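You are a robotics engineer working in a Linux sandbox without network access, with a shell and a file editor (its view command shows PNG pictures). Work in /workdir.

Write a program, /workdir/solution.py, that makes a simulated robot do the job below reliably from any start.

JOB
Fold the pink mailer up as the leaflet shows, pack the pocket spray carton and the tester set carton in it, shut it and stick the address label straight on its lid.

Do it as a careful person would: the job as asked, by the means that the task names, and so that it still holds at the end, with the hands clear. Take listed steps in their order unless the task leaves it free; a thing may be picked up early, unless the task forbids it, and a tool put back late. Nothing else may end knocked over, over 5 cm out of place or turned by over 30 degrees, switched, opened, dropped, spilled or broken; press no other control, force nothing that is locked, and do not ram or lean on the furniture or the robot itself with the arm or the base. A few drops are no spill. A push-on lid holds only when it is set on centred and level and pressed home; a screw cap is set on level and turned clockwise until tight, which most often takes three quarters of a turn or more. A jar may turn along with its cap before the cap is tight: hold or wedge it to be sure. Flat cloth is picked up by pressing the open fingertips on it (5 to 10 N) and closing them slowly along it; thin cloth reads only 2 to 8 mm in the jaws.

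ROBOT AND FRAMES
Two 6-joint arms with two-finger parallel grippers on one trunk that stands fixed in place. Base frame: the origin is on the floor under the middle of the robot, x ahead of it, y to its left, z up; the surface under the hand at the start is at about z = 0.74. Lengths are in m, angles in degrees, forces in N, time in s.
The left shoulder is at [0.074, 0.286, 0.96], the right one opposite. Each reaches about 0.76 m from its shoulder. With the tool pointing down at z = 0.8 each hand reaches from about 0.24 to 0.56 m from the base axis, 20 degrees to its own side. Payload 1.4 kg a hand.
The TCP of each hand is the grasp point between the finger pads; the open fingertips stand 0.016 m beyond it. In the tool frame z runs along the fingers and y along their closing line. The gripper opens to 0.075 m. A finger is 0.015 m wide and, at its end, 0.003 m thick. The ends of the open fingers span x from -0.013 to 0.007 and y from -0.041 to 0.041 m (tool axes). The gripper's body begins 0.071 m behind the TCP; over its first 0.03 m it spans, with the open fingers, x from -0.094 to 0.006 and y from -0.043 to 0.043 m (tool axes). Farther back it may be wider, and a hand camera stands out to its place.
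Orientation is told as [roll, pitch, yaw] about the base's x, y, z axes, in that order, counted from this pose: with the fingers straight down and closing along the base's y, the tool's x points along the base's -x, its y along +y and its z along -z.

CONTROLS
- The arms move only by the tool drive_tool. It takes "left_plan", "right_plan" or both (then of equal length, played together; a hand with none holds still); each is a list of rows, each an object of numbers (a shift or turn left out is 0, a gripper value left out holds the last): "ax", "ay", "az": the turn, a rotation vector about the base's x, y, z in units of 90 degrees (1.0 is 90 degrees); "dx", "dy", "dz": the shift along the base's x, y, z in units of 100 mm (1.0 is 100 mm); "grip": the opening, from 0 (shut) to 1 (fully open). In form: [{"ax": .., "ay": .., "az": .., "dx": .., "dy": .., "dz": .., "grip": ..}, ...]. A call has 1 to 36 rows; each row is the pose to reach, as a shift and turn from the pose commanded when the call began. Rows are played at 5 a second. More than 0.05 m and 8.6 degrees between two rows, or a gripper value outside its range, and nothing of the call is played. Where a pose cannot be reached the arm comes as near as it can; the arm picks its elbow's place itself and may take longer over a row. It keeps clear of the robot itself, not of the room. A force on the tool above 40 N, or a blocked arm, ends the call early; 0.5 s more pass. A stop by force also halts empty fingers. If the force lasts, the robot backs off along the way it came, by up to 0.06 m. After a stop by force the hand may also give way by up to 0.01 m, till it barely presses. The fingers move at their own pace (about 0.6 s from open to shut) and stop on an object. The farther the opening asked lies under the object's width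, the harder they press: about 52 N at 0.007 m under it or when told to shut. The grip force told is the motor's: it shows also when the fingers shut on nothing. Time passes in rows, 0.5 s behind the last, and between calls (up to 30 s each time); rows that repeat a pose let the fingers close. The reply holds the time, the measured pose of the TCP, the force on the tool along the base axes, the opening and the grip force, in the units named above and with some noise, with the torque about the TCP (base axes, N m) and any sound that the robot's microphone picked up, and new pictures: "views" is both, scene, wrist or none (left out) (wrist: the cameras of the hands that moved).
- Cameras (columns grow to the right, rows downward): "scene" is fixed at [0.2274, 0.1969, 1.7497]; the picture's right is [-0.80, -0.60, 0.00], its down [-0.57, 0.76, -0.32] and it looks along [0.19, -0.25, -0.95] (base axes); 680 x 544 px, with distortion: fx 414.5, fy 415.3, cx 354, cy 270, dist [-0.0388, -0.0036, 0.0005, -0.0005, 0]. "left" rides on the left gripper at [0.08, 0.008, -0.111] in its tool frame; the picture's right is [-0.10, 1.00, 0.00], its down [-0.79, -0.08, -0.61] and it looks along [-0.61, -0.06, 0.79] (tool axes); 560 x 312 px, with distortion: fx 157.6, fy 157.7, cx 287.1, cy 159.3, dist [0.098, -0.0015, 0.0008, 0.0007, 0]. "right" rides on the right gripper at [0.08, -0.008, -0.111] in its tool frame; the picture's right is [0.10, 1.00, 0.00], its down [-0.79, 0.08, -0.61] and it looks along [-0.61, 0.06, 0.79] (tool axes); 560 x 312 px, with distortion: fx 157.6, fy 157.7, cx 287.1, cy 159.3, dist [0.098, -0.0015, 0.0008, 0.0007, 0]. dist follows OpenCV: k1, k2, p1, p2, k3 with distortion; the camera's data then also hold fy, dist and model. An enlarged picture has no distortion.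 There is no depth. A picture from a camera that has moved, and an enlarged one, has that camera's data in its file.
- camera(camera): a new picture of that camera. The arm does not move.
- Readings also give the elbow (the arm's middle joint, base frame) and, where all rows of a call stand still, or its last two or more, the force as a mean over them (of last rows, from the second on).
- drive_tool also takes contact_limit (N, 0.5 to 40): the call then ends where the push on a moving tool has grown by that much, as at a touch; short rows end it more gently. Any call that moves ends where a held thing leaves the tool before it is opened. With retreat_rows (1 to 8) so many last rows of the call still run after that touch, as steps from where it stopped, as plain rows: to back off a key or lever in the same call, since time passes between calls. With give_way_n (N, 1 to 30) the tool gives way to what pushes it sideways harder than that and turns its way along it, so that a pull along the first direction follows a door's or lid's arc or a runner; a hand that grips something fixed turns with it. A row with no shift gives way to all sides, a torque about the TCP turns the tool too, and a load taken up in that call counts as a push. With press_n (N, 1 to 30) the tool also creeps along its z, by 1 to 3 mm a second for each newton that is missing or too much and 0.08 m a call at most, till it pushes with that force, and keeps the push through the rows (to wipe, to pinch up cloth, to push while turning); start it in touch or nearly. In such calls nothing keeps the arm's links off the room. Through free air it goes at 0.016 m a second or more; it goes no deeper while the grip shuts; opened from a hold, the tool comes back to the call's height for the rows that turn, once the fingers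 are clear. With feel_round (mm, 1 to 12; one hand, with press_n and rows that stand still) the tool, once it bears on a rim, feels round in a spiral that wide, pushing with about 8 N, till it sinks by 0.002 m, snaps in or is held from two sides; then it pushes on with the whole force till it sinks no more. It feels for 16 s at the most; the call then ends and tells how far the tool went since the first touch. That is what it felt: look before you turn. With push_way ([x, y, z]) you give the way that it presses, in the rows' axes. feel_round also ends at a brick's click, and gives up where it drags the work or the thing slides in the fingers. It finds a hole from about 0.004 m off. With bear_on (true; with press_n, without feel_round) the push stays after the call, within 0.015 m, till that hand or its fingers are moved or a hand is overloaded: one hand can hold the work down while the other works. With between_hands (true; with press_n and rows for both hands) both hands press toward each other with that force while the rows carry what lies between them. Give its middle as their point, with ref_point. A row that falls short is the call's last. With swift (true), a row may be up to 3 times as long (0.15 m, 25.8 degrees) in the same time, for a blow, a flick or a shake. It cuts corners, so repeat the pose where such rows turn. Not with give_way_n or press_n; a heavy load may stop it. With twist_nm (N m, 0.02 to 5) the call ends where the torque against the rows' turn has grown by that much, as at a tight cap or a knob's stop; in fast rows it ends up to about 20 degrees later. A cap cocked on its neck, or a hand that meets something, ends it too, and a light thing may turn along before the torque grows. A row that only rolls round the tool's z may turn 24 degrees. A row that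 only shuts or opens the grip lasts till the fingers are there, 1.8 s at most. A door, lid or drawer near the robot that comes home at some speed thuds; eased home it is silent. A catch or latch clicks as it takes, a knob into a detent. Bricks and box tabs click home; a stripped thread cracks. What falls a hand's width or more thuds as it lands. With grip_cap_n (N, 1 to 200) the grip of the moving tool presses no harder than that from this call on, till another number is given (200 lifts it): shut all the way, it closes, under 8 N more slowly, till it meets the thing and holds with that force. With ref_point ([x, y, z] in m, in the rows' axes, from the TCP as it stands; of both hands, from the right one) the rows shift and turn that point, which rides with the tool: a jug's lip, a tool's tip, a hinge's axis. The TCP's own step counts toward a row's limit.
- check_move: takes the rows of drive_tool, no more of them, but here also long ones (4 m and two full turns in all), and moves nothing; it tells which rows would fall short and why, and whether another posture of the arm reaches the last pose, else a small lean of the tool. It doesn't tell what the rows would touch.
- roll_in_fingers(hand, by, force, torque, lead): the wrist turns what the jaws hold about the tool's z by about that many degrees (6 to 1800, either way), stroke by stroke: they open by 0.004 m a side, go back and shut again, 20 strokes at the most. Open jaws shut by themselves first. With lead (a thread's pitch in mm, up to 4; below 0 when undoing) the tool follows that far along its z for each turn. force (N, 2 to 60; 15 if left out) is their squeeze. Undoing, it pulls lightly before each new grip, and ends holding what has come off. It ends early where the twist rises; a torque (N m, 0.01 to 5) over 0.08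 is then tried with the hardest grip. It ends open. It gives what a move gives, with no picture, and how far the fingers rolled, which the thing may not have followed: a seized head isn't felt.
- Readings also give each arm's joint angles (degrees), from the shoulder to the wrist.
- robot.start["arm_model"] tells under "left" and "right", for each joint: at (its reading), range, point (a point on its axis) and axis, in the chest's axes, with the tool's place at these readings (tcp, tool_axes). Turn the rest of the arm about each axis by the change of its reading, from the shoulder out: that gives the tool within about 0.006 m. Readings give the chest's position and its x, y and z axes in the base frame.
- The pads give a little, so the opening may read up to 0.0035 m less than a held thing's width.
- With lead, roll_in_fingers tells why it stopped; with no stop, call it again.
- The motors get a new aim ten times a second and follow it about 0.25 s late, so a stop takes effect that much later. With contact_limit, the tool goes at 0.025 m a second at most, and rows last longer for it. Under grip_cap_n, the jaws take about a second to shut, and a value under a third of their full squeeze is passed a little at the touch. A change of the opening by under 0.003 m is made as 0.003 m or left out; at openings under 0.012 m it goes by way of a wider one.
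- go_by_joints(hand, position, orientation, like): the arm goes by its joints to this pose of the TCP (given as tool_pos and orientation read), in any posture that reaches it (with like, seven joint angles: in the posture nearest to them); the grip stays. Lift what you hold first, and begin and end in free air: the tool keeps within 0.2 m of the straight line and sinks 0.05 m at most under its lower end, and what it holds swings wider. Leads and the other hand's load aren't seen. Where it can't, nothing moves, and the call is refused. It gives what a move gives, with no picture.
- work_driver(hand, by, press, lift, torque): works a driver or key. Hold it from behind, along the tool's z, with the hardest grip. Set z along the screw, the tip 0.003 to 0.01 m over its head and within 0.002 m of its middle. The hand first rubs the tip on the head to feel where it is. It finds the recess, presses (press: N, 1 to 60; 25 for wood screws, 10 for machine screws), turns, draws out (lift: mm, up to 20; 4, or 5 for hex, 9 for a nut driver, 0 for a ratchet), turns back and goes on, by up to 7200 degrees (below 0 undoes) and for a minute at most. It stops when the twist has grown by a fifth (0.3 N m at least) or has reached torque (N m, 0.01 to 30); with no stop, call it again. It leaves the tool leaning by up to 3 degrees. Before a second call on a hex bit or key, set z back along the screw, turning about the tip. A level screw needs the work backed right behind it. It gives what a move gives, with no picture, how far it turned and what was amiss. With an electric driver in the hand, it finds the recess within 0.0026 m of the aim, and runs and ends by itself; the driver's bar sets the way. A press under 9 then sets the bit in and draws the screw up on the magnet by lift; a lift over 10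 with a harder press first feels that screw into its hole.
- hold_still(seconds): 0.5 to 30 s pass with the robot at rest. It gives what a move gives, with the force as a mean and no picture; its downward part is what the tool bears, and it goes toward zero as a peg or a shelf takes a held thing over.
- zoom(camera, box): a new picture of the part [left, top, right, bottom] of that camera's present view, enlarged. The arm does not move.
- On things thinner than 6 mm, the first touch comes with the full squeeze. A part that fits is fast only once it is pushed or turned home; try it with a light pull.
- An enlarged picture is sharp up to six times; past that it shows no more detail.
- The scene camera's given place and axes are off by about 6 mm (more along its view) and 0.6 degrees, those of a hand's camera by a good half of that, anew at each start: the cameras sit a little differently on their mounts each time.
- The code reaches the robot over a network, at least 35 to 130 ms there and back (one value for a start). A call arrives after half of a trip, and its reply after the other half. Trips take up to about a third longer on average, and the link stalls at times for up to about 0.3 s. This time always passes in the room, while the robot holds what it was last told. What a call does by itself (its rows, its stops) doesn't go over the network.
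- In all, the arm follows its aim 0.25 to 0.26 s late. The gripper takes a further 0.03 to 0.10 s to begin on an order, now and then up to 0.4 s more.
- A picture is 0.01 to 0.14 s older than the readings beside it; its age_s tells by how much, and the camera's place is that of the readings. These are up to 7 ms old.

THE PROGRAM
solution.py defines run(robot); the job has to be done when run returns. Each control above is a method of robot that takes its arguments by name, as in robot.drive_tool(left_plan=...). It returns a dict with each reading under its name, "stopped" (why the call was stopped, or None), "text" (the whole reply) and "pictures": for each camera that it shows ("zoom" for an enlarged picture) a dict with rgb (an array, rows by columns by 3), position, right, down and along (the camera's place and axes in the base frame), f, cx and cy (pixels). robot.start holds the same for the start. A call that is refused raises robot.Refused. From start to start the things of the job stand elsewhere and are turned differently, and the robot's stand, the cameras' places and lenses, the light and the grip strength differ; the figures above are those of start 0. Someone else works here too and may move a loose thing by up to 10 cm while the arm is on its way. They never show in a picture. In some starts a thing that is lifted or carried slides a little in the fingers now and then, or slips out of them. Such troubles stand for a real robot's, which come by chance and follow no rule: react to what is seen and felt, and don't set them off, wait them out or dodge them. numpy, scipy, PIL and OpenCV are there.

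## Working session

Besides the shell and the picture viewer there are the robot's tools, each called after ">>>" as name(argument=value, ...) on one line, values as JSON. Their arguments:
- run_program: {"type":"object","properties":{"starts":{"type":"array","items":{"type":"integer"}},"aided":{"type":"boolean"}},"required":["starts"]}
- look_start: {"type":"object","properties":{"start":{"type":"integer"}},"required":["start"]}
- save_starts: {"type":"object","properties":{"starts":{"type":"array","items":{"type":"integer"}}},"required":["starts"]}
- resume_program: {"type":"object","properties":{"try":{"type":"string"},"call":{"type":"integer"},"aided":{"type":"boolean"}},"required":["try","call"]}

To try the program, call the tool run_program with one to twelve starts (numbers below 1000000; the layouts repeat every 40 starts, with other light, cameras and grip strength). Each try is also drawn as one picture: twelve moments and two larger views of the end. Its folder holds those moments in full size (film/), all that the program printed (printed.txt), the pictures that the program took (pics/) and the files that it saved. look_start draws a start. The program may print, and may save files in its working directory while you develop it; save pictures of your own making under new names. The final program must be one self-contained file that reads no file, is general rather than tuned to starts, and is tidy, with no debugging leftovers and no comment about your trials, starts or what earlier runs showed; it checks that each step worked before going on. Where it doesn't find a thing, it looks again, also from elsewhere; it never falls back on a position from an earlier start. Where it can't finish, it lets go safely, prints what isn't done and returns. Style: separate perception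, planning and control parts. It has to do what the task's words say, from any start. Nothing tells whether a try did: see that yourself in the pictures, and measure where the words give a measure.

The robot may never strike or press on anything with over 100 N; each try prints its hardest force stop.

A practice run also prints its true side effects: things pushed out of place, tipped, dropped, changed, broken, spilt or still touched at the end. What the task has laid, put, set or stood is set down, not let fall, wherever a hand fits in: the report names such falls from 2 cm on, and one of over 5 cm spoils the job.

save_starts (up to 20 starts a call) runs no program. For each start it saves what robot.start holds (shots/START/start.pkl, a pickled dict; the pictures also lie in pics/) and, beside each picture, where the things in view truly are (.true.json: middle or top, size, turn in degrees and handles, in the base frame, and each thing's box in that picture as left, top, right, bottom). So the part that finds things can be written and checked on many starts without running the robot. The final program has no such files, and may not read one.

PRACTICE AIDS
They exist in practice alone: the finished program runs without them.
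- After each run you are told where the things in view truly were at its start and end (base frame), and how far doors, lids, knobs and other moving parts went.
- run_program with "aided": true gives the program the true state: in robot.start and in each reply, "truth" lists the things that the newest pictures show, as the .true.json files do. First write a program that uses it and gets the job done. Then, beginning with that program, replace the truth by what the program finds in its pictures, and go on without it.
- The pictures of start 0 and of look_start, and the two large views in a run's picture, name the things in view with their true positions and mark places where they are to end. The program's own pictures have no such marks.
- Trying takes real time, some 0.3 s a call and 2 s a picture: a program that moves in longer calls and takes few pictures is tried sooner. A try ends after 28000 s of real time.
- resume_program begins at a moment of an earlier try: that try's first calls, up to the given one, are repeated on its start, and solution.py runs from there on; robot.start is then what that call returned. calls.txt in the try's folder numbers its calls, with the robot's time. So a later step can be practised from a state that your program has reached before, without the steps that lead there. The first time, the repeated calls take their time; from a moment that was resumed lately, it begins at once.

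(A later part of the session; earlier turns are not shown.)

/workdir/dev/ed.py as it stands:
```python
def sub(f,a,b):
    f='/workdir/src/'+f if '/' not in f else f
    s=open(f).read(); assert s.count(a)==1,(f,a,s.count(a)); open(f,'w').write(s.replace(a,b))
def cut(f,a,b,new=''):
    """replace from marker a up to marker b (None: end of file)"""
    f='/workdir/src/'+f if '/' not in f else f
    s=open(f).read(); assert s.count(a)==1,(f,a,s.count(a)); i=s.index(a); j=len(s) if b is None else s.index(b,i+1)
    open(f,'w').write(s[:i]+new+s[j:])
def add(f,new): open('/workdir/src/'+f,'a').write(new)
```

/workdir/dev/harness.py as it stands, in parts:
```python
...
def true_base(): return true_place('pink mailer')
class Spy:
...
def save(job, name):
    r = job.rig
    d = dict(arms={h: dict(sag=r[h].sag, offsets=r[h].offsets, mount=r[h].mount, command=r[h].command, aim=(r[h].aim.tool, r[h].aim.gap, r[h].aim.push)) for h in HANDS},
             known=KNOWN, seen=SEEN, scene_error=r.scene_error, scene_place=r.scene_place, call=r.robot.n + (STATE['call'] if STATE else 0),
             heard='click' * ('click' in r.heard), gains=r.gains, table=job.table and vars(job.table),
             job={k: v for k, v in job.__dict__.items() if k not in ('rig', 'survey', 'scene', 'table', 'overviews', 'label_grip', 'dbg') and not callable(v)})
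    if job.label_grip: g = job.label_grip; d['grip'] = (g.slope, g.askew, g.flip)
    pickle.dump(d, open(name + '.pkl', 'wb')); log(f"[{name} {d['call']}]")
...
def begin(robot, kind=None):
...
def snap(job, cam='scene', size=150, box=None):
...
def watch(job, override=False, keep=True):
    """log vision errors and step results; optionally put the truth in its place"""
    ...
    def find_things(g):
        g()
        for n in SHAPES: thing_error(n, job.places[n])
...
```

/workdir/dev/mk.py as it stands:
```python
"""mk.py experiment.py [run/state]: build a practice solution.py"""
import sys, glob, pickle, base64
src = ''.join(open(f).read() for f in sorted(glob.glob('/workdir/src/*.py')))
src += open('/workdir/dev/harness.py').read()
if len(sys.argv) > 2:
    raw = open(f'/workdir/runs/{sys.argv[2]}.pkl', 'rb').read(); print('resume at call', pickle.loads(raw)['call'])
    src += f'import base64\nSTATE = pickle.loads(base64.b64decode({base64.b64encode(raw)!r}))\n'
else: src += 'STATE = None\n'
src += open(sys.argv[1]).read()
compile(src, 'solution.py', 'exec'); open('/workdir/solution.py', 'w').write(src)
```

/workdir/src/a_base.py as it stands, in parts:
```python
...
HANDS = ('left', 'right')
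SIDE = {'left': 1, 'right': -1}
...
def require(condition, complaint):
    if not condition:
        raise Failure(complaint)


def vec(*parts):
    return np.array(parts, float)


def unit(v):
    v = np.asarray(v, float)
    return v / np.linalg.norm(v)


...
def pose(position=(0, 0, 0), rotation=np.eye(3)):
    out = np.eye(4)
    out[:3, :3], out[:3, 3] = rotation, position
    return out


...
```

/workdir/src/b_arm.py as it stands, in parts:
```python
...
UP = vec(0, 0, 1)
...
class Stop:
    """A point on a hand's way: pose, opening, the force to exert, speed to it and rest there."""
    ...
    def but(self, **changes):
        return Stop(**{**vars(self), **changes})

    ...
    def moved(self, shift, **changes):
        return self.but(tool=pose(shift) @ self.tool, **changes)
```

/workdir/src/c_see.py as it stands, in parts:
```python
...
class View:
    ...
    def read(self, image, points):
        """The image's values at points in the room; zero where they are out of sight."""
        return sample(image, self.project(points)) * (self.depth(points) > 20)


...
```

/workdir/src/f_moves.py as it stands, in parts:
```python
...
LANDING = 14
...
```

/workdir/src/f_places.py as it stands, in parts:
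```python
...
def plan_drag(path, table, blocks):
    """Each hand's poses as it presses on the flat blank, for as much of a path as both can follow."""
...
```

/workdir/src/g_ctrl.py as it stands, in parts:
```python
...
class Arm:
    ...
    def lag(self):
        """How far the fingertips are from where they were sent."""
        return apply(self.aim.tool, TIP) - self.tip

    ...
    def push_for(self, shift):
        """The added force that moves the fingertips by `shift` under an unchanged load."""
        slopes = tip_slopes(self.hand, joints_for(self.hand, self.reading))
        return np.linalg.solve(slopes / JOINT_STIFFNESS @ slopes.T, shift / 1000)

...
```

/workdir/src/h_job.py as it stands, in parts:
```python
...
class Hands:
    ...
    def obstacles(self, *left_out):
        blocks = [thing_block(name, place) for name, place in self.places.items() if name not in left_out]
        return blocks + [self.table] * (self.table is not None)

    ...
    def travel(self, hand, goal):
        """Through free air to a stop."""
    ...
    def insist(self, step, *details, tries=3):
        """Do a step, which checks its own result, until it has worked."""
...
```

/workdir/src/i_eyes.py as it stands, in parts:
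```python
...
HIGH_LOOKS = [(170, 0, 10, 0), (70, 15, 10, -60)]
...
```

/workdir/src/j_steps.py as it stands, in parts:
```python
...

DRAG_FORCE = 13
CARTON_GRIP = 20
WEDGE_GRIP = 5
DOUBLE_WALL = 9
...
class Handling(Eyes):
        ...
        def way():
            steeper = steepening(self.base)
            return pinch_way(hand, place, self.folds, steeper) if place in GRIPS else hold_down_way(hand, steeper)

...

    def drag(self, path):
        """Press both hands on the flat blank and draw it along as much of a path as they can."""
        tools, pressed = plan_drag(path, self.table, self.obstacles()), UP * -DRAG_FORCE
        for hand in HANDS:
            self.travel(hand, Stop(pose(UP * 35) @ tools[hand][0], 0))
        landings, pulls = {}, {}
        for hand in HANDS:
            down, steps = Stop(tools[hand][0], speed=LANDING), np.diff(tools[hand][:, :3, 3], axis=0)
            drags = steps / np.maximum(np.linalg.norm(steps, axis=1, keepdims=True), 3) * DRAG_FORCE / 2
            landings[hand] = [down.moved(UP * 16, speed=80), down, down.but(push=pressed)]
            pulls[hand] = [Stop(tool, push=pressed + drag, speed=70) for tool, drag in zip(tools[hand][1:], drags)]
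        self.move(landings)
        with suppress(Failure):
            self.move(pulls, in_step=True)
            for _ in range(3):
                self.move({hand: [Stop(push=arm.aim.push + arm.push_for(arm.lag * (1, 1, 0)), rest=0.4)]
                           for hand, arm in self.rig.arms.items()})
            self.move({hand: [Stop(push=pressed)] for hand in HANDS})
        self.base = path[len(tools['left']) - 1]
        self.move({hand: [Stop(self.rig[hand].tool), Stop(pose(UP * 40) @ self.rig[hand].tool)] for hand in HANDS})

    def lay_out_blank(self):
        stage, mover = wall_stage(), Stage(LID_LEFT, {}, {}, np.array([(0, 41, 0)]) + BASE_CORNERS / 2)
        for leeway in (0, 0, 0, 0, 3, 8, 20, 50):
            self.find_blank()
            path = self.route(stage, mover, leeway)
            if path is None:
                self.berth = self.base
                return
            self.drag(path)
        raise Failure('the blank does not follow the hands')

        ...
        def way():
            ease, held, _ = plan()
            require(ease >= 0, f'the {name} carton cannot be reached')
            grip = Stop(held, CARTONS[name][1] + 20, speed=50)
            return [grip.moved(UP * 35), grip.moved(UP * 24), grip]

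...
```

>>> resume_program(try="177_start60", call=406, aided=true)

```text
start 60: the program ran to its end; ended at 822 s after 5 calls; force stops 0; side effects: order spray is still touched; picture: runs/178_start60/film.png
truly, at the start (base frame, m): pink mailer middle [0.364, -0.098, 0.741], turned -79.0 degrees; pocket spray carton middle [0.269, 0.249, 0.749], turned -125.0 degrees; pink mailer inside top [0.368, -0.098, 0.742], turned -79.0 degrees; tester set carton middle [0.389, 0.21, 0.748], turned -13.0 degrees; address label middle [0.468, -0.338, 0.815], turned -81.0 degrees; pink mailer left inner wall middle [0.331, 0.078, 0.741], turned to -0.0 degrees (shut 90.0, open 0.0); pink mailer left wall top middle [0.337, 0.048, 0.741], turned to -0.0 degrees (shut 90.0, open 0.0); pink mailer left front ear middle [0.267, -0.008, 0.741], turned to -0.0 degrees (shut 90.0, open 0.0); pink mailer left outer wall middle [0.342, 0.016, 0.741], turned to -0.0 degrees (shut 90.0, open 0.0); pink mailer front wall middle [0.285, -0.113, 0.741], turned to 0.0 degrees (shut 90.0, open 0.0); pink mailer right front ear middle [0.306, -0.218, 0.741], turned to -0.0 degrees (shut 90.0, open 0.0); pink mailer right outer wall middle [0.385, -0.213, 0.741], turned to -0.0 degrees (shut 90.0, open 0.0); pink mailer right wall top middle [0.391, -0.244, 0.741], turned to -0.0 degrees (shut 90.0, open 0.0); pink mailer left back ear middle [0.422, 0.021, 0.741], turned to 0.0 degrees (shut 90.0, open 0.0); pink mailer back wall middle [0.443, -0.084, 0.741], turned to -0.0 degrees (shut 90.0, open 0.0); pink mailer right back ear middle [0.461, -0.189, 0.741], turned to 0.0 degrees (shut 90.0, open 0.0)
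truly, at the end (base frame, m): pink mailer middle [0.414, -0.002, 0.741], turned -88.0 degrees; pocket spray carton middle [0.268, 0.249, 0.749], turned -125.0 degrees; pink mailer inside top [0.418, -0.002, 0.742], turned -88.0 degrees; tester set carton middle [0.578, 0.263, 0.748], turned 60.0 degrees; address label middle [0.468, -0.338, 0.815], turned -81.0 degrees; pink mailer left front ear middle [0.383, 0.082, 0.769], turned to 89.4 degrees (shut 90.0, open 0.0); pink mailer left outer wall middle [0.412, 0.086, 0.771], turned to 89.5 degrees (shut 90.0, open 0.0); pink mailer left inner wall middle [0.412, 0.079, 0.772], turned to 95.2 degrees (shut 90.0, open 0.0); pink mailer left wall top middle [0.412, 0.083, 0.8], turned to 84.1 degrees (shut 90.0, open 0.0); pink mailer left back ear middle [0.441, 0.084, 0.769], turned to 89.4 degrees (shut 90.0, open 0.0); pink mailer left lid wing middle [0.459, 0.098, 0.85], turned to -0.9 degrees (shut 90.0, open 0.0); pink mailer front wall middle [0.363, -0.003, 0.77], turned to 89.5 degrees (shut 90.0, open 0.0); pink mailer back wall middle [0.466, 0.0, 0.771], turned to 89.3 degrees (shut 90.0, open 0.0); pink mailer lid middle [0.461, 0.0, 0.849], turned to 6.3 degrees (shut 90.0, open 0.0); label feeder middle [0.51, -0.331, 0.777], turned -81.0 degrees; pink mailer tuck flap middle [0.454, 0.0, 0.925], turned to 0.0 degrees (shut 90.0, open 0.0)
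truly, parts that move: pink mailer left inner wall turns from 90 (shut) to 0 (open) degrees: -0 at the start, -0 to 111 on the way, 95.2 at the end; pink mailer left wall top turns from 90 (shut) to 0 (open) degrees: -0 at the start, -0.1 to 95.3 on the way, 84.1 at the end; pink mailer left front ear turns from 90 (shut) to 0 (open) degrees: -0 at the start, -14.3 to 139.4 on the way, 89.4 at the end; pink mailer left outer wall turns from 90 (shut) to 0 (open) degrees: -0 at the start, -0 to 90.4 on the way, 89.5 at the end; pink mailer front wall turns from 90 (shut) to 0 (open) degrees: 0 at the start, 0 to 143.1 on the way, 89.5 at the end; pink mailer right front ear turns from 90 (shut) to 0 (open) degrees: -0 at the start, -14.3 to 136.4 on the way, 89.4 at the end; pink mailer right outer wall turns from 90 (shut) to 0 (open) degrees: -0 at the start, -0 to 90 on the way, 89.5 at the end; pink mailer right wall top turns from 90 (shut) to 0 (open) degrees: -0 at the start, -0 to 94.3 on the way, 93.8 at the end
0.0517 16.6 [-0.5, 0.1, 0.1] [267.4 247.9 744.4] {'name': 'pocket spray carton', 'centre': [0.269, 0.249, 0.749], 'size': [0.095, 0.052, 0.018], 'yaw': -125.0, 'tilt': 0, 'foot_top_z': [0.74, 0.758]} [-3.2 -2.5  0. ]
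```

```bash
cd /workdir && sed -n '56,70p' runs/177_start61/calls.txt | tr '\n' ';'; sed -n '/^def plan_drag/,/^def plan_look/p' src/f_places.py; cat > dev/x2.py <<'EOF'
def run(robot):
    job = begin(robot); watch(job)
    move = job.rig.move
    def spy(ways, **k):
        r = move(ways, **k)
        if len(ways) == 2:
            print(r, re.findall('contact_force: (.*)', job.rig.heard)[-2:], *[f'{h[0]} {job.rig[h].tip} lag{job.rig[h].lag} F{job.rig[h].load} k{job.rig[h].push_for(vec(0,0,1))[2]:.1f}' for h in HANDS])
        return r
    job.rig.move = spy
    job.insist(job.calibrate, HIGH_LOOKS); job.find_things(); job.insist(job.lay_out_blank); print(open('log.txt').read())
EOF
python dev/mk.py dev/x2.py
```

```text
56 99.2 s drive_tool;57 99.3 s camera;58 99.7 s check_move;59 102.7 s drive_tool;60 114.3 s check_move;61 117.5 s drive_tool;62 117.8 s check_move;63 121.6 s drive_tool;64 124.8 s drive_tool;65 132.7 s drive_tool;66 134.6 s drive_tool;67 135.9 s drive_tool;68 136.2 s check_move;69 139.4 s drive_tool;70 140.2 s go_by_joints;def plan_drag(path, table, blocks):
    """Each hand's poses as it presses on the flat blank, for as much of a path as both can follow."""
    grid = level_grid((-180, -80), (181, 241), 20, CARD + 1).reshape(-1, 3)
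    ring = np.c_[arc((0, 0), 24, 0, 315, 8), np.zeros(8)]
    spots = grid[np.all([np.any([face.holds(grid + step + 0.01) for face in MAILER.faces.values()], 0)
                         for step in ring], 0)]
    points, tools, room = apply(path, spots), {}, {}
    for hand in HANDS:
        tools[hand] = pressing_tools(hand, points)
        clearances = Room(hand, hand_balls(0), blocks).clearances(tools[hand].reshape(-1, 4, 4))
        clearance = np.minimum(clearances.min(1), clearances[:, -1] - 25)
        room[hand] = np.min([joint_room(hand, tools[hand]) - 6, clearance.reshape(points.shape[:2]) / 2 - 6,
                             table.inset(points) / 2 - 8], 0)
    beside = points[:, :, None, 1] - points[:, None, :, 1]
    ease = np.minimum(np.minimum(room['left'][:, :, None], room['right'][:, None, :]), (beside - 90) / 4)
    ease = np.minimum.accumulate(ease, 0)
    span = np.linalg.norm(spots[:, None] - spots, axis=2)
    off_centre = np.linalg.norm((spots[:, None] + spots) / 2 - (0, 41, 0), axis=2)
    steps = (ease > 0).sum(0) * (span > 150)
    score = steps + np.minimum(span, 260) / 30 - off_centre / 60 + np.clip(ease[-1], 0, 10) / 10
    pair = np.unravel_index(np.where(steps > 2, score, -99).argmax(), score.shape)
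    require(steps[pair] > 2, 'the blank lies out of reach')
    return {hand: tools[hand][:steps[pair], spot] for hand, spot in zip(HANDS, pair)}


def plan_look(room, target, inward, forward=10, yaw=0):
```

>>> run_program(starts=[61], aided=true)

```text
start 61: the program ran to its end; ended at 241 s after 109 calls; force stops 1, the hardest at 42 N; side effects: none; picture: runs/179_start61/film.png
truly, at the start (base frame, m): pink mailer middle [0.244, 0.033, 0.741], turned -56.0 degrees; pocket spray carton middle [0.308, 0.349, 0.749], turned 0.0 degrees; pink mailer inside top [0.248, 0.035, 0.742], turned -56.0 degrees; tester set carton middle [0.421, 0.337, 0.748], turned 63.0 degrees; address label middle [0.414, -0.254, 0.815], turned -63.0 degrees; pink mailer right outer wall middle [0.309, -0.064, 0.741], turned to -0.0 degrees (shut 90.0, open 0.0); pink mailer right wall top middle [0.327, -0.09, 0.741], turned to -0.0 degrees (shut 90.0, open 0.0); pink mailer right front ear middle [0.238, -0.099, 0.741], turned to -0.0 degrees (shut 90.0, open 0.0); pink mailer right back ear middle [0.369, -0.012, 0.741], turned to 0.0 degrees (shut 90.0, open 0.0); pink mailer front wall middle [0.178, -0.012, 0.741], turned to 0.0 degrees (shut 90.0, open 0.0); pink mailer back wall middle [0.311, 0.078, 0.741], turned to -0.0 degrees (shut 90.0, open 0.0); pink mailer right inner wall middle [0.345, -0.116, 0.741], turned to -0.0 degrees (shut 90.0, open 0.0); pink mailer left lid wing middle [0.323, 0.204, 0.741], turned to 0.0 degrees (shut 90.0, open 0.0); pink mailer left back ear middle [0.251, 0.165, 0.741], turned to 0.0 degrees (shut 90.0, open 0.0); pink mailer right lid wing middle [0.433, 0.04, 0.741], turned to 0.0 degrees (shut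 90.0, open 0.0); pink mailer lid middle [0.377, 0.122, 0.741], turned to -0.0 degrees (shut 90.0, open 0.0)
truly, at the end (base frame, m): pink mailer middle [0.436, 0.053, 0.741], turned 9.0 degrees; pocket spray carton middle [0.308, 0.349, 0.749], turned 0.0 degrees; pink mailer inside top [0.436, 0.057, 0.743], turned 9.0 degrees; tester set carton middle [0.553, 0.353, 0.748], turned 61.0 degrees; address label middle [0.414, -0.254, 0.815], turned -63.0 degrees; pink mailer tuck flap middle [0.4, 0.286, 0.742], turned to 0.7 degrees (shut 90.0, open 0.0); label feeder middle [0.453, -0.235, 0.777], turned -63.0 degrees; pink mailer left lid wing middle [0.314, 0.196, 0.741], turned to 0.0 degrees (shut 90.0, open 0.0); pink mailer lid middle [0.411, 0.211, 0.741], turned to 0.1 degrees (shut 90.0, open 0.0); pink mailer right lid wing middle [0.509, 0.227, 0.741], turned to 0.5 degrees (shut 90.0, open 0.0); pink mailer left back ear middle [0.319, 0.114, 0.741], turned to 0.4 degrees (shut 90.0, open 0.0)
truly, parts that move: pink mailer right outer wall turns from 90 (shut) to 0 (open) degrees: -0 at the start, -0.1 to -0 on the way, 0 at the end; pink mailer right wall top turns from 90 (shut) to 0 (open) degrees: -0 at the start, -0 to 0.4 on the way, 0.2 at the end; pink mailer right front ear turns from 90 (shut) to 0 (open) degrees: -0 at the start, -0 to 0.3 on the way, 0.3 at the end; pink mailer right back ear turns from 90 (shut) to 0 (open) degrees: 0 at the start, 0 to 0.4 on the way, 0.4 at the end; pink mailer front wall turns from 90 (shut) to 0 (open) degrees: 0 at the start, 0 to 0.1 on the way, 0.1 at the end; pink mailer back wall turns from 90 (shut) to 0 (open) degrees: -0 at the start, -0.2 to -0 on the way, -0.2 at the end; pink mailer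 right inner wall turns from 90 (shut) to 0 (open) degrees: -0 at the start, -0 to -0 on the way, -0 at the end; pink mailer left lid wing turns from 90 (shut) to 0 (open) degrees: 0 at the start, 0 to 0.5 on the way, 0 at the end
1.3] F[  5.3   0.4 -13.2] k0.6 r [471.5 -41.6 734.7] lag[-5.6 10.2  7.9] F[  4.5   3.1 -10.4] k0.5
True ['[-5.1, 0.8, 14.3]', '[-1.7, -3.6, 13.2]'] l [397.7 230.2 741.7] lag[-7.6 -9.7  0.9] F[  5.2  -2.  -14.8] k0.6 r [472.  -41.  734.7] lag[-6.   9.5  7.9] F[  4.2   5.2 -11.4] k0.5
True ['[-4.6, 3.9, 17.5]', '[-2.0, -7.1, 13.3]'] l [398.1 229.7 741.5] lag[-8.  -9.2  1.1] F[  4.6  -4.2 -15.6] k0.6 r [471.8 -40.4 734.9] lag[-5.8  9.   7.7] F[  4.2   7.6 -12.5] k0.5
True ['[-4.6, 6.2, 18.0]', '[-1.6, -6.2, 10.9]'] l [398.5 229.4 741.8] lag[-8.3 -8.9  0.8] F[  3.5  -6.5 -16.7] k0.6 r [475.7 -29.2 735.7] lag[-9.8 -2.2  6.9] F[  3.1   7.  -10.9] k0.5
True ['[0.9, 1.4, 14.5]', '[4.1, 3.5, 9.3]'] l [400.6 229.7 741.7] lag[-10.4  -9.2   0.9] F[ -0.7  -1.8 -13.5] k0.6 r [479.1 -30.4 735.9] lag[-13.2  -1.    6.7] F[-2.4 -2.  -8. ] k0.5
True ['[-1.5, -0.6, -1.1]', '[-0.5, -0.7, -0.5]'] l [400.6 230.1 777. ] lag[ 0.  -0.4  4.8] F[-0.6  0.3  1.8] k0.5 r [475.6 -30.2 770.1] lag[ 3.5 -0.2  5.8] F[-0.1 -0.7  1.7] k0.4
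True ['[-0.6, 0.7, 11.1]', '[1.3, 0.7, 12.0]'] l [344.1 209.1 741.6] lag[ 0.5 -1.8  1. ] F[  0.   -0.3 -12.5] k0.7 r [496.9 -38.2 735.6] lag[3.3 2.7 7. ] F[ -0.7  -0.7 -10.9] k0.4
True ['[-3.5, -4.4, 13.0]', '[3.3, -4.0, 8.0]'] l [328.  198.3 741.9] lag[ 5.5 -5.9  0.7] F[  0.7   5.1 -13.7] k0.8 r [524.1 -20.5 737.1] lag[ 1.3 -2.6  5.5] F[ -0.3   5.3 -10.5] k0.4
True ['[-1.1, -2.6, 15.8]', '[0.2, -5.4, 9.8]'] l [327.6 198.5 741.9] lag[ 5.9 -6.2  0.7] F[  1.7   3.1 -15.3] k0.8 r [524.1 -20.6 736.8] lag[ 1.3 -2.5  5.8] F[ -0.4   4.6 -10.1] k0.4
True ['[-4.3, -0.7, 16.3]', '[0.7, -4.4, 10.1]'] l [327.1 198.9 742. ] lag[ 6.4 -6.6  0.6] F[  2.1   1.  -17. ] k0.8 r [524.3 -20.8 736.8] lag[ 1.1 -2.3  5.8] F[-0.5  4.  -9.8] k0.4
True ['[-2.8, 1.6, 19.0]', '[0.8, -4.2, 9.9]'] l [326.4 198.8 741.9] lag[ 7.2 -6.5  0.7] F[  3.4  -1.2 -18.8] k0.8 r [524.1 -20.8 736.8] lag[ 1.2 -2.3  5.8] F[-0.   3.7 -9.6] k0.4
True ['[-2.4, 1.7, 13.7]', '[3.9, 3.0, 9.8]'] l [327.6 197.8 741.6] lag[ 5.9 -5.5  1. ] F[  0.3  -1.1 -13.2] k0.8 r [525.8 -23.2 736.7] lag[-0.5  0.1  5.9] F[-1.7 -1.2 -9.8] k0.4
True ['[0.4, 0.5, -1.9]', '[2.0, 0.9, -2.5]'] l [325.  198.6 778.8] lag[ 2.7 -0.8  2.8] F[0.7 0.  1.2] k0.7 r [525.6 -24.1 772.1] lag[0.3 1.  4.7] F[-1.  -0.6  1.3] k0.4
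calibrate 
put_aside tester la<11,-5,-0> sp<-2,1,-1> te<1,2,0> la<11,-5,-0> te<0,2,0> MOVED te<0,2,0> te<0,-0,-0> 
lay_out_blank(434,50,8) !!STOP@66(stopped in row 8 (right hand): the force on the tool passed its limit )
```

```bash
cd /workdir && head -5 runs/179_start61/printed.txt | cut -c1-230; sed -n '/^def pressing_tools/,/^def plan_drag/p' src/f_places.py
```

```text
True ['[-1.7, 0.1, 13.8]', '[1.4, 0.6, 10.3]'] l [314.9 178.7 741.1] lag[ 1.2 -2.7  1.5] F[ -0.1  -0.4 -12.5] k0.9 r [314.8 -90.8 735.3] lag[2.9 6.  7.3] F[ 0.2 -0.8 -9. ] k0.8
True ['[-7.9, -0.7, 10.9]', '[-13.5, -9.2, 25.4]'] l [342.7 173.6 740.9] lag[-6.4 -1.1  1.7] F[  6.6   0.  -12.6] k0.8 r [513.4   3.3 731.1] lag[60.2 61.1 11.5] F[ 15.9  10.6 -25.3] k0.3
False ['[-0.2, -0.1, 0.4]', '[1.6, 0.3, 2.0]'] l [340.4 171.9 742.3] lag[0. 0. 0.] F[0.  0.2 0.5] k0.7 r [505.8   1.4 734. ] lag[0. 0. 0.] F[ 0.4 -0.3  0. ] k0.3
True ['[0.5, -0.6, -0.4]', '[0.0, 0.7, -1.8]'] l [344.  175.2 775.6] lag[-3.6 -3.3  6.7] F[-0.4 -0.1  3.2] k0.7 r [513.1   9.2 758.8] lag[-7.3 -7.8 15.2] F[-1.9 -2.6  6. ] k0.3
True ['[2.1, -0.6, 12.9]', '[-1.0, 0.5, 11.2]'] l [412.7 182.2 742. ] lag[-1.6 -1.4  0.6] F[ -0.7  -0.1 -12.6] k0.5 r [327.3 -74.9 735.1] lag[3.4 5.2 7.5] F[ 0.3 -0.4 -9.7] k0.7
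def pressing_tools(hand, points):
    """Tool poses for pressing on points of the table; they tilt ahead to reach far ones."""
    far = np.linalg.norm((points - SHOULDER * (1, SIDE[hand], 1))[..., :2], axis=-1)
    poses = np.array([tip_at(vec(0, 0, 0), lean(hand, 22, forward)) for forward in range(31)])
    tools = poses[np.clip((far - 400) / 6, 0, 30).astype(int)]
    tools[..., :3, 3] += points
    return tools


def plan_drag(path, table, blocks):
```

```bash
cd /workdir && cat > /tmp/e.py <<'EOF'
exec(open('/workdir/dev/ed.py').read())
sub('j_steps.py', """            self.move(pulls, in_step=True)
            for _ in range(3):
""", """            for first in range(0, len(pulls['left']), 5):
                self.move({hand: way[first:first + 5] for hand, way in pulls.items()}, in_step=True)
                require(all(np.linalg.norm(self.rig[hand].lag) < STUCK for hand in HANDS), 'the blank sticks')
            for _ in range(3):
""")
sub('j_steps.py', "DRAG_FORCE = 13\n", "DRAG_FORCE = 13\nSTUCK = 35\n")
EOF
python /tmp/e.py; python - <<'EOF'
import re
s=open('/workdir/dev/x2.py').read()
s=s.replace("""print(r, re.findall('contact_force: (.*)', job.rig.heard)[-2:], *[f'{h[0]} {job.rig[h].tip} lag{job.rig[h].lag} F{job.rig[h].load} k{job.rig[h].push_for(vec(0,0,1))[2]:.1f}' for h in HANDS])""","""print(len(ways['left']), *[f'{h[0]}{np.linalg.norm(job.rig[h].lag):.0f}/{np.linalg.norm(job.rig[h].load):.0f}N' for h in HANDS], end=' | ')""")
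open('/workdir/dev/x2.py','w').write(s)
EOF
python dev/mk.py dev/x2.py
```

```text
(no output)
```

>>> run_program(starts=[61,50], aided=true)

```text
start 61: the program ran to its end; ended at 225 s after 111 calls; force stops 1, the hardest at 40 N; side effects: none; picture: runs/180_start61/film.png
truly, at the start (base frame, m): pink mailer middle [0.244, 0.033, 0.741], turned -56.0 degrees; pocket spray carton middle [0.308, 0.349, 0.749], turned 0.0 degrees; pink mailer inside top [0.248, 0.035, 0.742], turned -56.0 degrees; tester set carton middle [0.421, 0.337, 0.748], turned 63.0 degrees; address label middle [0.414, -0.254, 0.815], turned -63.0 degrees; pink mailer right outer wall middle [0.309, -0.064, 0.741], turned to -0.0 degrees (shut 90.0, open 0.0); pink mailer right wall top middle [0.327, -0.09, 0.741], turned to -0.0 degrees (shut 90.0, open 0.0); pink mailer right front ear middle [0.238, -0.099, 0.741], turned to -0.0 degrees (shut 90.0, open 0.0); pink mailer right back ear middle [0.369, -0.012, 0.741], turned to 0.0 degrees (shut 90.0, open 0.0); pink mailer front wall middle [0.178, -0.012, 0.741], turned to 0.0 degrees (shut 90.0, open 0.0); pink mailer back wall middle [0.311, 0.078, 0.741], turned to -0.0 degrees (shut 90.0, open 0.0); pink mailer right inner wall middle [0.345, -0.116, 0.741], turned to -0.0 degrees (shut 90.0, open 0.0); pink mailer left lid wing middle [0.323, 0.204, 0.741], turned to 0.0 degrees (shut 90.0, open 0.0); pink mailer left back ear middle [0.251, 0.165, 0.741], turned to 0.0 degrees (shut 90.0, open 0.0); pink mailer right lid wing middle [0.433, 0.04, 0.741], turned to 0.0 degrees (shut 90.0, open 0.0); pink mailer lid middle [0.377, 0.122, 0.741], turned to -0.0 degrees (shut 90.0, open 0.0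)
truly, at the end (base frame, m): pink mailer middle [0.438, 0.051, 0.741], turned 9.0 degrees; pocket spray carton middle [0.308, 0.349, 0.749], turned 0.0 degrees; pink mailer inside top [0.437, 0.055, 0.743], turned 9.0 degrees; tester set carton middle [0.554, 0.354, 0.748], turned 61.0 degrees; address label middle [0.414, -0.254, 0.815], turned -63.0 degrees; pink mailer tuck flap middle [0.402, 0.284, 0.742], turned to 0.6 degrees (shut 90.0, open 0.0); label feeder middle [0.453, -0.235, 0.777], turned -63.0 degrees; pink mailer left lid wing middle [0.316, 0.195, 0.741], turned to 0.0 degrees (shut 90.0, open 0.0); pink mailer lid middle [0.413, 0.209, 0.741], turned to 0.1 degrees (shut 90.0, open 0.0); pink mailer right lid wing middle [0.511, 0.225, 0.742], turned to 0.7 degrees (shut 90.0, open 0.0); pink mailer left back ear middle [0.32, 0.113, 0.741], turned to 0.4 degrees (shut 90.0, open 0.0)
truly, parts that move: pink mailer right outer wall turns from 90 (shut) to 0 (open) degrees: -0 at the start, -0.1 to 0.1 on the way, 0 at the end; pink mailer right wall top turns from 90 (shut) to 0 (open) degrees: -0 at the start, -0 to 0.6 on the way, 0.3 at the end; pink mailer right front ear turns from 90 (shut) to 0 (open) degrees: -0 at the start, -0 to 0.4 on the way, 0.4 at the end; pink mailer right back ear turns from 90 (shut) to 0 (open) degrees: 0 at the start, 0 to 0.5 on the way, 0.5 at the end; pink mailer front wall turns from 90 (shut) to 0 (open) degrees: 0 at the start, 0 to 0.1 on the way, 0.1 at the end; pink mailer back wall turns from 90 (shut) to 0 (open) degrees: -0 at the start, -0.1 to -0 on the way, -0.1 at the end; pink mailer right inner wall turns from 90 (shut) to 0 (open) degrees: -0 at the start, -0 to -0 on the way, -0 at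 the end; pink mailer left lid wing turns from 90 (shut) to 0 (open) degrees: 0 at the start, 0 to 0.5 on the way, 0 at the end
3 l4/13N r10/9N | 5 l9/15N r19/10N | 5 l0/1N r0/0N | 2 l9/2N r16/2N | 3 l3/13N r9/10N | 5 l10/15N r15/13N | 5 l14/15N r10/13N | 1 l15/16N r10/14N | 1 l13/18N r10/12N | 1 l13/21N r10/10N | 1 l14/14N r10/9N | 2 l3/1N r6/1N | 3 l3/13N r8/11N | 5 l8/13N r11/12N | 2 l6/14N r7/12N | 1 l6/15N r7/10N | 1 l6/17N r7/9N | 1 l5/18N r6/8N | 1 l5/13N r7/10N | 2 l3/2N r5/1N | calibrate 
put_aside tester la<12,-5,-0> sp<-2,1,-1> te<1,2,0> la<12,-5,-0> te<-0,2,0> MOVED te<0,2,0> te<0,0,-0> 
lay_out_blank(435,48,8) !!STOP@66(stopped in row 9 (right hand): the force on the tool passed its limit )

start 50: the program ran to its end; ended at 204 s after 99 calls; force stops 0; side effects: none; picture: runs/180_start50/film.png
truly, at the start (base frame, m): pink mailer middle [0.519, 0.053, 0.741], turned 161.0 degrees; pocket spray carton middle [0.397, 0.32, 0.749], turned -111.0 degrees; tester set carton middle [0.558, 0.33, 0.748], turned -47.0 degrees; address label middle [0.433, -0.325, 0.815], turned -90.0 degrees; pink mailer right lid wing middle [0.374, -0.067, 0.741], turned to 0.0 degrees (shut 90.0, open 0.0); pink mailer right back ear middle [0.393, 0.013, 0.741], turned to 0.0 degrees (shut 90.0, open 0.0); pink mailer tuck flap middle [0.443, -0.17, 0.741], turned to -0.0 degrees (shut 90.0, open 0.0); pink mailer lid middle [0.467, -0.098, 0.741], turned to -0.0 degrees (shut 90.0, open 0.0); pink mailer right inner wall middle [0.349, 0.111, 0.741], turned to -0.0 degrees (shut 90.0, open 0.0); pink mailer right wall top middle [0.378, 0.101, 0.741], turned to -0.0 degrees (shut 90.0, open 0.0); pink mailer right front ear middle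 [0.444, 0.162, 0.741], turned to -0.0 degrees (shut 90.0, open 0.0); pink mailer back wall middle [0.493, -0.023, 0.741], turned to -0.0 degrees (shut 90.0, open 0.0); pink mailer right outer wall middle [0.409, 0.091, 0.741], turned to -0.0 degrees (shut 90.0, open 0.0); pink mailer left lid wing middle [0.56, -0.131, 0.741], turned to 0.0 degrees (shut 90.0, open 0.0); label feeder middle [0.476, -0.325, 0.777], turned -90.0 degrees; pink mailer front wall middle [0.545, 0.129, 0.741], turned to 0.0 degrees (shut 90.0, open 0.0)
truly, at the end (base frame, m): pink mailer middle [0.436, -0.011, 0.741], turned 2.0 degrees; pocket spray carton middle [0.636, 0.235, 0.749], turned -150.0 degrees; pink mailer inside top [0.436, -0.007, 0.743], turned 2.0 degrees; tester set carton middle [0.558, 0.33, 0.748], turned -47.0 degrees; address label middle [0.433, -0.325, 0.815], turned -90.0 degrees; label feeder middle [0.476, -0.325, 0.777], turned -90.0 degrees; pink mailer tuck flap middle [0.428, 0.224, 0.741], turned to 0.5 degrees (shut 90.0, open 0.0); pink mailer left lid wing middle [0.332, 0.146, 0.741], turned to 0.6 degrees (shut 90.0, open 0.0); pink mailer lid middle [0.431, 0.149, 0.741], turned to 0.1 degrees (shut 90.0, open 0.0); pink mailer left front ear middle [0.333, -0.094, 0.741], turned to 0.4 degrees (shut 90.0, open 0.0)
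truly, parts that move: pink mailer right lid wing turns from 90 (shut) to 0 (open) degrees: 0 at the start, 0 to 0.5 on the way, 0.5 at the end; pink mailer right back ear turns from 90 (shut) to 0 (open) degrees: 0 at the start, 0 to 0.5 on the way, 0.5 at the end; pink mailer tuck flap turns from 90 (shut) to 0 (open) degrees: -0 at the start, -0 to 0.5 on the way, 0.5 at the end; pink mailer lid turns from 90 (shut) to 0 (open) degrees: -0 at the start, -0 to 0.1 on the way, 0.1 at the end; pink mailer right inner wall turns from 90 (shut) to 0 (open) degrees: -0 at the start, -0 to 0.4 on the way, 0.1 at the end; pink mailer right wall top turns from 90 (shut) to 0 (open) degrees: -0 at the start, -0.3 to -0 on the way, -0.1 at the end; pink mailer right front ear turns from 90 (shut) to 0 (open) degrees: -0 at the start, -0 to 1 on the way, 1 at the end; pink mailer back wall turns from 90 (shut) to 0 (open) degrees: -0 at the start, -0.1 to -0 on the way, -0.1 at the end
3 l3/13N r3/10N | 5 l4/15N r2/8N | 5 l14/14N r7/11N | 5 l13/13N r16/14N | 5 l10/14N r22/14N | 1 l11/15N r22/15N | 1 l11/11N r24/18N | 1 l0/1N r0/0N | 2 l17/1N r8/3N | 3 l2/13N r7/12N | 5 l10/15N r15/14N | 5 l12/14N r18/14N | 1 l12/13N r19/16N | 1 l13/13N r20/19N | 1 l13/13N r22/23N | 1 l11/14N r19/14N | 2 l4/2N r4/1N | calibrate 
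put_aside spray la<4,-11,-0> sp<-3,-2,1> te<0,0,1> la<4,-11,-0> !!STOP@46(stopped in row 4 (left hand): the arm was blocked (hand on something o) sp<-0,-2,-0> MOVED sp<-2,-2,-0> sp<0,2,-1> 
lay_out_blank(432,-15,2)
```

```bash
cd /workdir && ls runs/180_start61/film; sed -n '62,68p' runs/180_start61/calls.txt | tr '\n' ';'; cat > dev/x2.py <<'EOF'
def run(robot):
    job = begin(robot); job.base = true_base()
    for h in HANDS: print(h, job.rig[h].tip)
    snap(job, size=260); snap(job, 'right'); print(SEEN['pink mailer'], KNOWN)
    print([ (t['name'], t['centre'], t['size']) for t in LAST['truth'] if 'pink' not in t['name']])
EOF
python dev/mk.py dev/x2.py
```

```text
00_0s.png
01_21s.png
02_38s.png
03_52s.png
04_63s.png
05_84s.png
06_105s.png
07_133s.png
08_144s.png
09_177s.png
10_204s.png
11_225s.png
62 108.6 s check_move;63 112.5 s drive_tool;64 115.7 s drive_tool;65 119.0 s drive_tool;66 121.4 s drive_tool;67 122.7 s drive_tool;68 122.9 s check_move;
```

>>> resume_program(try="180_start61", call=66, aided=true)

```text
start 61: the program crashed; ended at 121 s after 0 calls; force stops 1, the hardest at 40 N; side effects: none; picture: runs/181_start61/film.png
truly, at the start (base frame, m): pink mailer middle [0.244, 0.033, 0.741], turned -56.0 degrees; pocket spray carton middle [0.308, 0.349, 0.749], turned 0.0 degrees; pink mailer inside top [0.248, 0.035, 0.742], turned -56.0 degrees; tester set carton middle [0.421, 0.337, 0.748], turned 63.0 degrees; address label middle [0.414, -0.254, 0.815], turned -63.0 degrees; pink mailer right outer wall middle [0.309, -0.064, 0.741], turned to -0.0 degrees (shut 90.0, open 0.0); pink mailer right wall top middle [0.327, -0.09, 0.741], turned to -0.0 degrees (shut 90.0, open 0.0); pink mailer right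 front ear middle [0.238, -0.099, 0.741], turned to -0.0 degrees (shut 90.0, open 0.0); pink mailer right back ear middle [0.369, -0.012, 0.741], turned to 0.0 degrees (shut 90.0, open 0.0); pink mailer front wall middle [0.178, -0.012, 0.741], turned to 0.0 degrees (shut 90.0, open 0.0); pink mailer back wall middle [0.311, 0.078, 0.741], turned to -0.0 degrees (shut 90.0, open 0.0); pink mailer right inner wall middle [0.345, -0.116, 0.741], turned to -0.0 degrees (shut 90.0, open 0.0); pink mailer left lid wing middle [0.323, 0.204, 0.741], turned to 0.0 degrees (shut 90.0, open 0.0); pink mailer left back ear middle [0.251, 0.165, 0.741], turned to 0.0 degrees (shut 90.0, open 0.0); pink mailer right lid wing middle [0.433, 0.04, 0.741], turned to 0.0 degrees (shut 90.0, open 0.0); pink mailer lid middle [0.377, 0.122, 0.741], turned to -0.0 degrees (shut 90.0, open 0.0)
truly, at the end (base frame, m): pink mailer middle [0.351, 0.035, 0.741], turned -28.0 degrees; pocket spray carton middle [0.308, 0.349, 0.749], turned 0.0 degrees; pink mailer inside top [0.353, 0.039, 0.743], turned -28.0 degrees; tester set carton middle [0.554, 0.354, 0.748], turned 61.0 degrees; address label middle [0.414, -0.254, 0.815], turned -63.0 degrees; pink mailer left lid wing middle [0.339, 0.223, 0.741], turned to 0.0 degrees (shut 90.0, open 0.0); pink mailer right back ear middle [0.482, 0.055, 0.741], turned to 0.1 degrees (shut 90.0, open 0.0); pink mailer right wall top middle [0.482, -0.034, 0.741], turned to 0.6 degrees (shut 90.0, open 0.0); pink mailer right inner wall middle [0.51, -0.049, 0.742], turned to -0.0 degrees (shut 90.0, open 0.0); pink mailer right outer wall middle [0.454, -0.019, 0.741], turned to 0.0 degrees (shut 90.0, open 0.0); pink mailer left back ear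 middle [0.294, 0.155, 0.741], turned to 0.3 degrees (shut 90.0, open 0.0); pink mailer lid middle [0.426, 0.176, 0.741], turned to 0.0 degrees (shut 90.0, open 0.0); pink mailer back wall middle [0.388, 0.107, 0.741], turned to -0.0 degrees (shut 90.0, open 0.0); pink mailer right lid wing middle [0.513, 0.131, 0.741], turned to 0.4 degrees (shut 90.0, open 0.0); pink mailer tuck flap middle [0.461, 0.243, 0.742], turned to 0.6 degrees (shut 90.0, open 0.0); pink mailer right front ear middle [0.408, -0.084, 0.741], turned to 0.0 degrees (shut 90.0, open 0.0)
truly, parts that move: pink mailer right outer wall turns from 90 (shut) to 0 (open) degrees: -0 at the start, -0.1 to -0 on the way, 0 at the end; pink mailer right wall top turns from 90 (shut) to 0 (open) degrees: -0 at the start, -0 to 0.6 on the way, 0.6 at the end; pink mailer right front ear turns from 90 (shut) to 0 (open) degrees: -0 at the start, -0 to -0 on the way, 0 at the end; pink mailer right back ear turns from 90 (shut) to 0 (open) degrees: 0 at the start, 0 to 0.1 on the way, 0.1 at the end; pink mailer front wall turns from 90 (shut) to 0 (open) degrees: 0 at the start, 0 to 0 on the way, 0 at the end; pink mailer back wall turns from 90 (shut) to 0 (open) degrees: -0 at the start, -0.1 to -0 on the way, -0 at the end; pink mailer right inner wall turns from 90 (shut) to 0 (open) degrees: -0 at the start, -0 to -0 on the way, -0 at the end; pink mailer left lid wing turns from 90 (shut) to 0 (open) degrees: 0 at the start, 0 to 0 on the way, 0 at the end
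Traceback (most recent call last):
  File "solution.py", line 2911, in run
    job = begin(robot); job.base = true_base()
  File "solution.py", line 2783, in begin
    job = (kind or globals().get('Job', Eyes))(spy)
  File "solution.py", line 2441, in __init__
    super().__init__(robot)
    ~~~~~~~~~~~~~~~~^^^^^^^
  File "solution.py", line 2261, in __init__
    super().__init__(robot)
    ~~~~~~~~~~~~~~~~^^^^^^^
  File "solution.py", line 2054, in __init__
    super().__init__(robot)
    ~~~~~~~~~~~~~~~~^^^^^^^
  File "solution.py", line 1944, in __init__
    self.rig = Rig(robot)
               ~~~^^^^^^^
  File "solution.py", line 1834, in __init__
    self.scene_place = vec(*robot.start['pictures']['scene']['position']) * 1000
                            ~~~~~~~~~~~~~~~~~~~~~~~^^^^^^^^^
KeyError: 'scene'
```

```bash
cd /workdir && python - <<'EOF'
from PIL import Image
im=Image.open('runs/181_start61/film.png'); print(im.size); im.crop((0,600,1280,1000)).save('/tmp/m.png')
EOF
```

```text
(1280, 1000)
```

View /tmp/m.png

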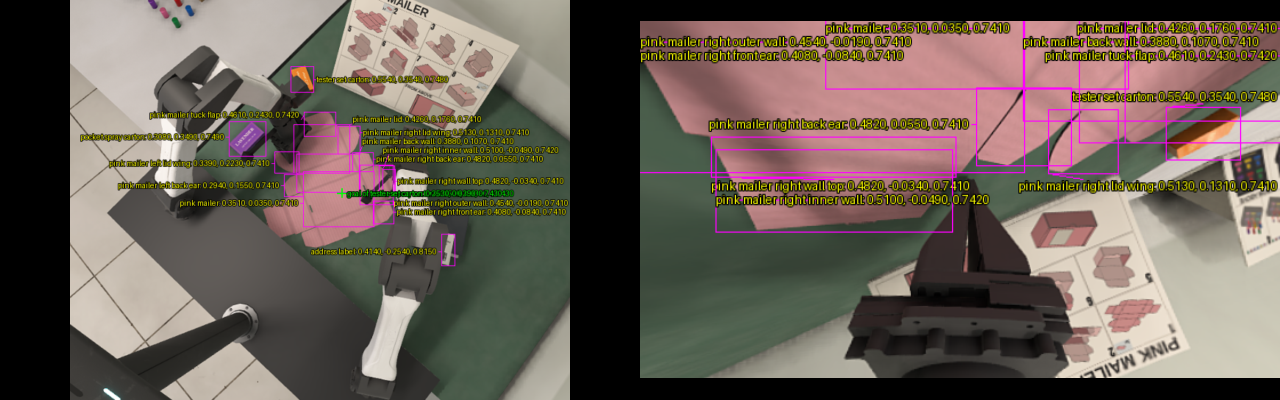

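```bash
cd /workdir && cat > /tmp/e.py <<'EOF'
exec(open('/workdir/dev/ed.py').read())
s = open('/workdir/src/j_steps.py').read()
i, j = s.index('    def drag(self'), s.index('    def lay_out_blank(self')
s = s[:i] + '''    def pull(self, tools):
        """Take both pressing hands through their poses, as long as the blank follows."""
        pulls, arms = {}, self.rig.arms
        for hand, arm in arms.items():
            steps, lower = np.diff(tools[hand][:, :3, 3], axis=0), pose(UP * -np.clip(arm.lag[2], -8, 8))
            drags = steps / np.maximum(np.linalg.norm(steps, axis=1, keepdims=True), 3) * DRAG_FORCE / 2
            pulls[hand] = [Stop(lower @ tool, push=arm.aim.push + drag, speed=70)
                           for tool, drag in zip(tools[hand][1:], drags)]
        for first in range(0, len(pulls['left']), 4):
            self.move({hand: way[first:first + 4] for hand, way in pulls.items()}, in_step=True)
            require(all(np.linalg.norm(arm.lag) < STUCK for arm in arms.values()), 'the blank sticks')
        for _ in range(2):
            line = unit(arms['left'].tip - arms['right'].tip)
            stretch = line * (line @ (arms['left'].lag - arms['right'].lag)) / 2
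            behind = {hand: (arm.lag - SIDE[hand] * stretch) * (1, 1, 0) for hand, arm in arms.items()}
            self.move({hand: [Stop(push=arm.aim.push + arm.push_for(behind[hand]), rest=0.4)]
                       for hand, arm in arms.items()})

    def drag(self, path):
        """Press both hands on the flat blank and draw it along as much of a path as they can."""
        tools, pressed = plan_drag(path, self.table, self.obstacles()), UP * -DRAG_FORCE
        downs = {hand: Stop(tools[hand][0], 0, speed=LANDING) for hand in HANDS}
        for hand, down in downs.items():
            self.travel(hand, down.moved(UP * 35))
        self.move({hand: [down.moved(UP * 16, speed=80), down, down.but(push=pressed)] for hand, down in downs.items()})
        with suppress(Failure):
            self.pull(tools)
            self.move({hand: [Stop(push=pressed)] for hand in HANDS})
        self.base = path[len(tools['left']) - 1]
        self.move({hand: [Stop(self.rig[hand].tool), Stop(pose(UP * 40) @ self.rig[hand].tool)] for hand in HANDS})

''' + s[j:]
open('/workdir/src/j_steps.py', 'w').write(s)
EOF
python /tmp/e.py; grep -n "^SIDE" src/a_base.py; cat > dev/x2.py <<'EOF'
def run(robot):
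    job = begin(robot); watch(job)
    move = job.rig.move
    def spy(ways, **k):
        r = move(ways, **k)
        if len(ways) == 2: print(len(ways['left']), *[f'{h[0]}{np.linalg.norm(job.rig[h].lag):.0f}/{np.linalg.norm(job.rig[h].load):.0f}N' for h in HANDS], end=' | ')
        return r
    job.rig.move = spy
    job.insist(job.calibrate, HIGH_LOOKS); job.find_things(); job.insist(job.lay_out_blank); print(open('log.txt').read())
EOF
python dev/mk.py dev/x2.py
```

```text
18:SIDE = {'left': 1, 'right': -1}
```

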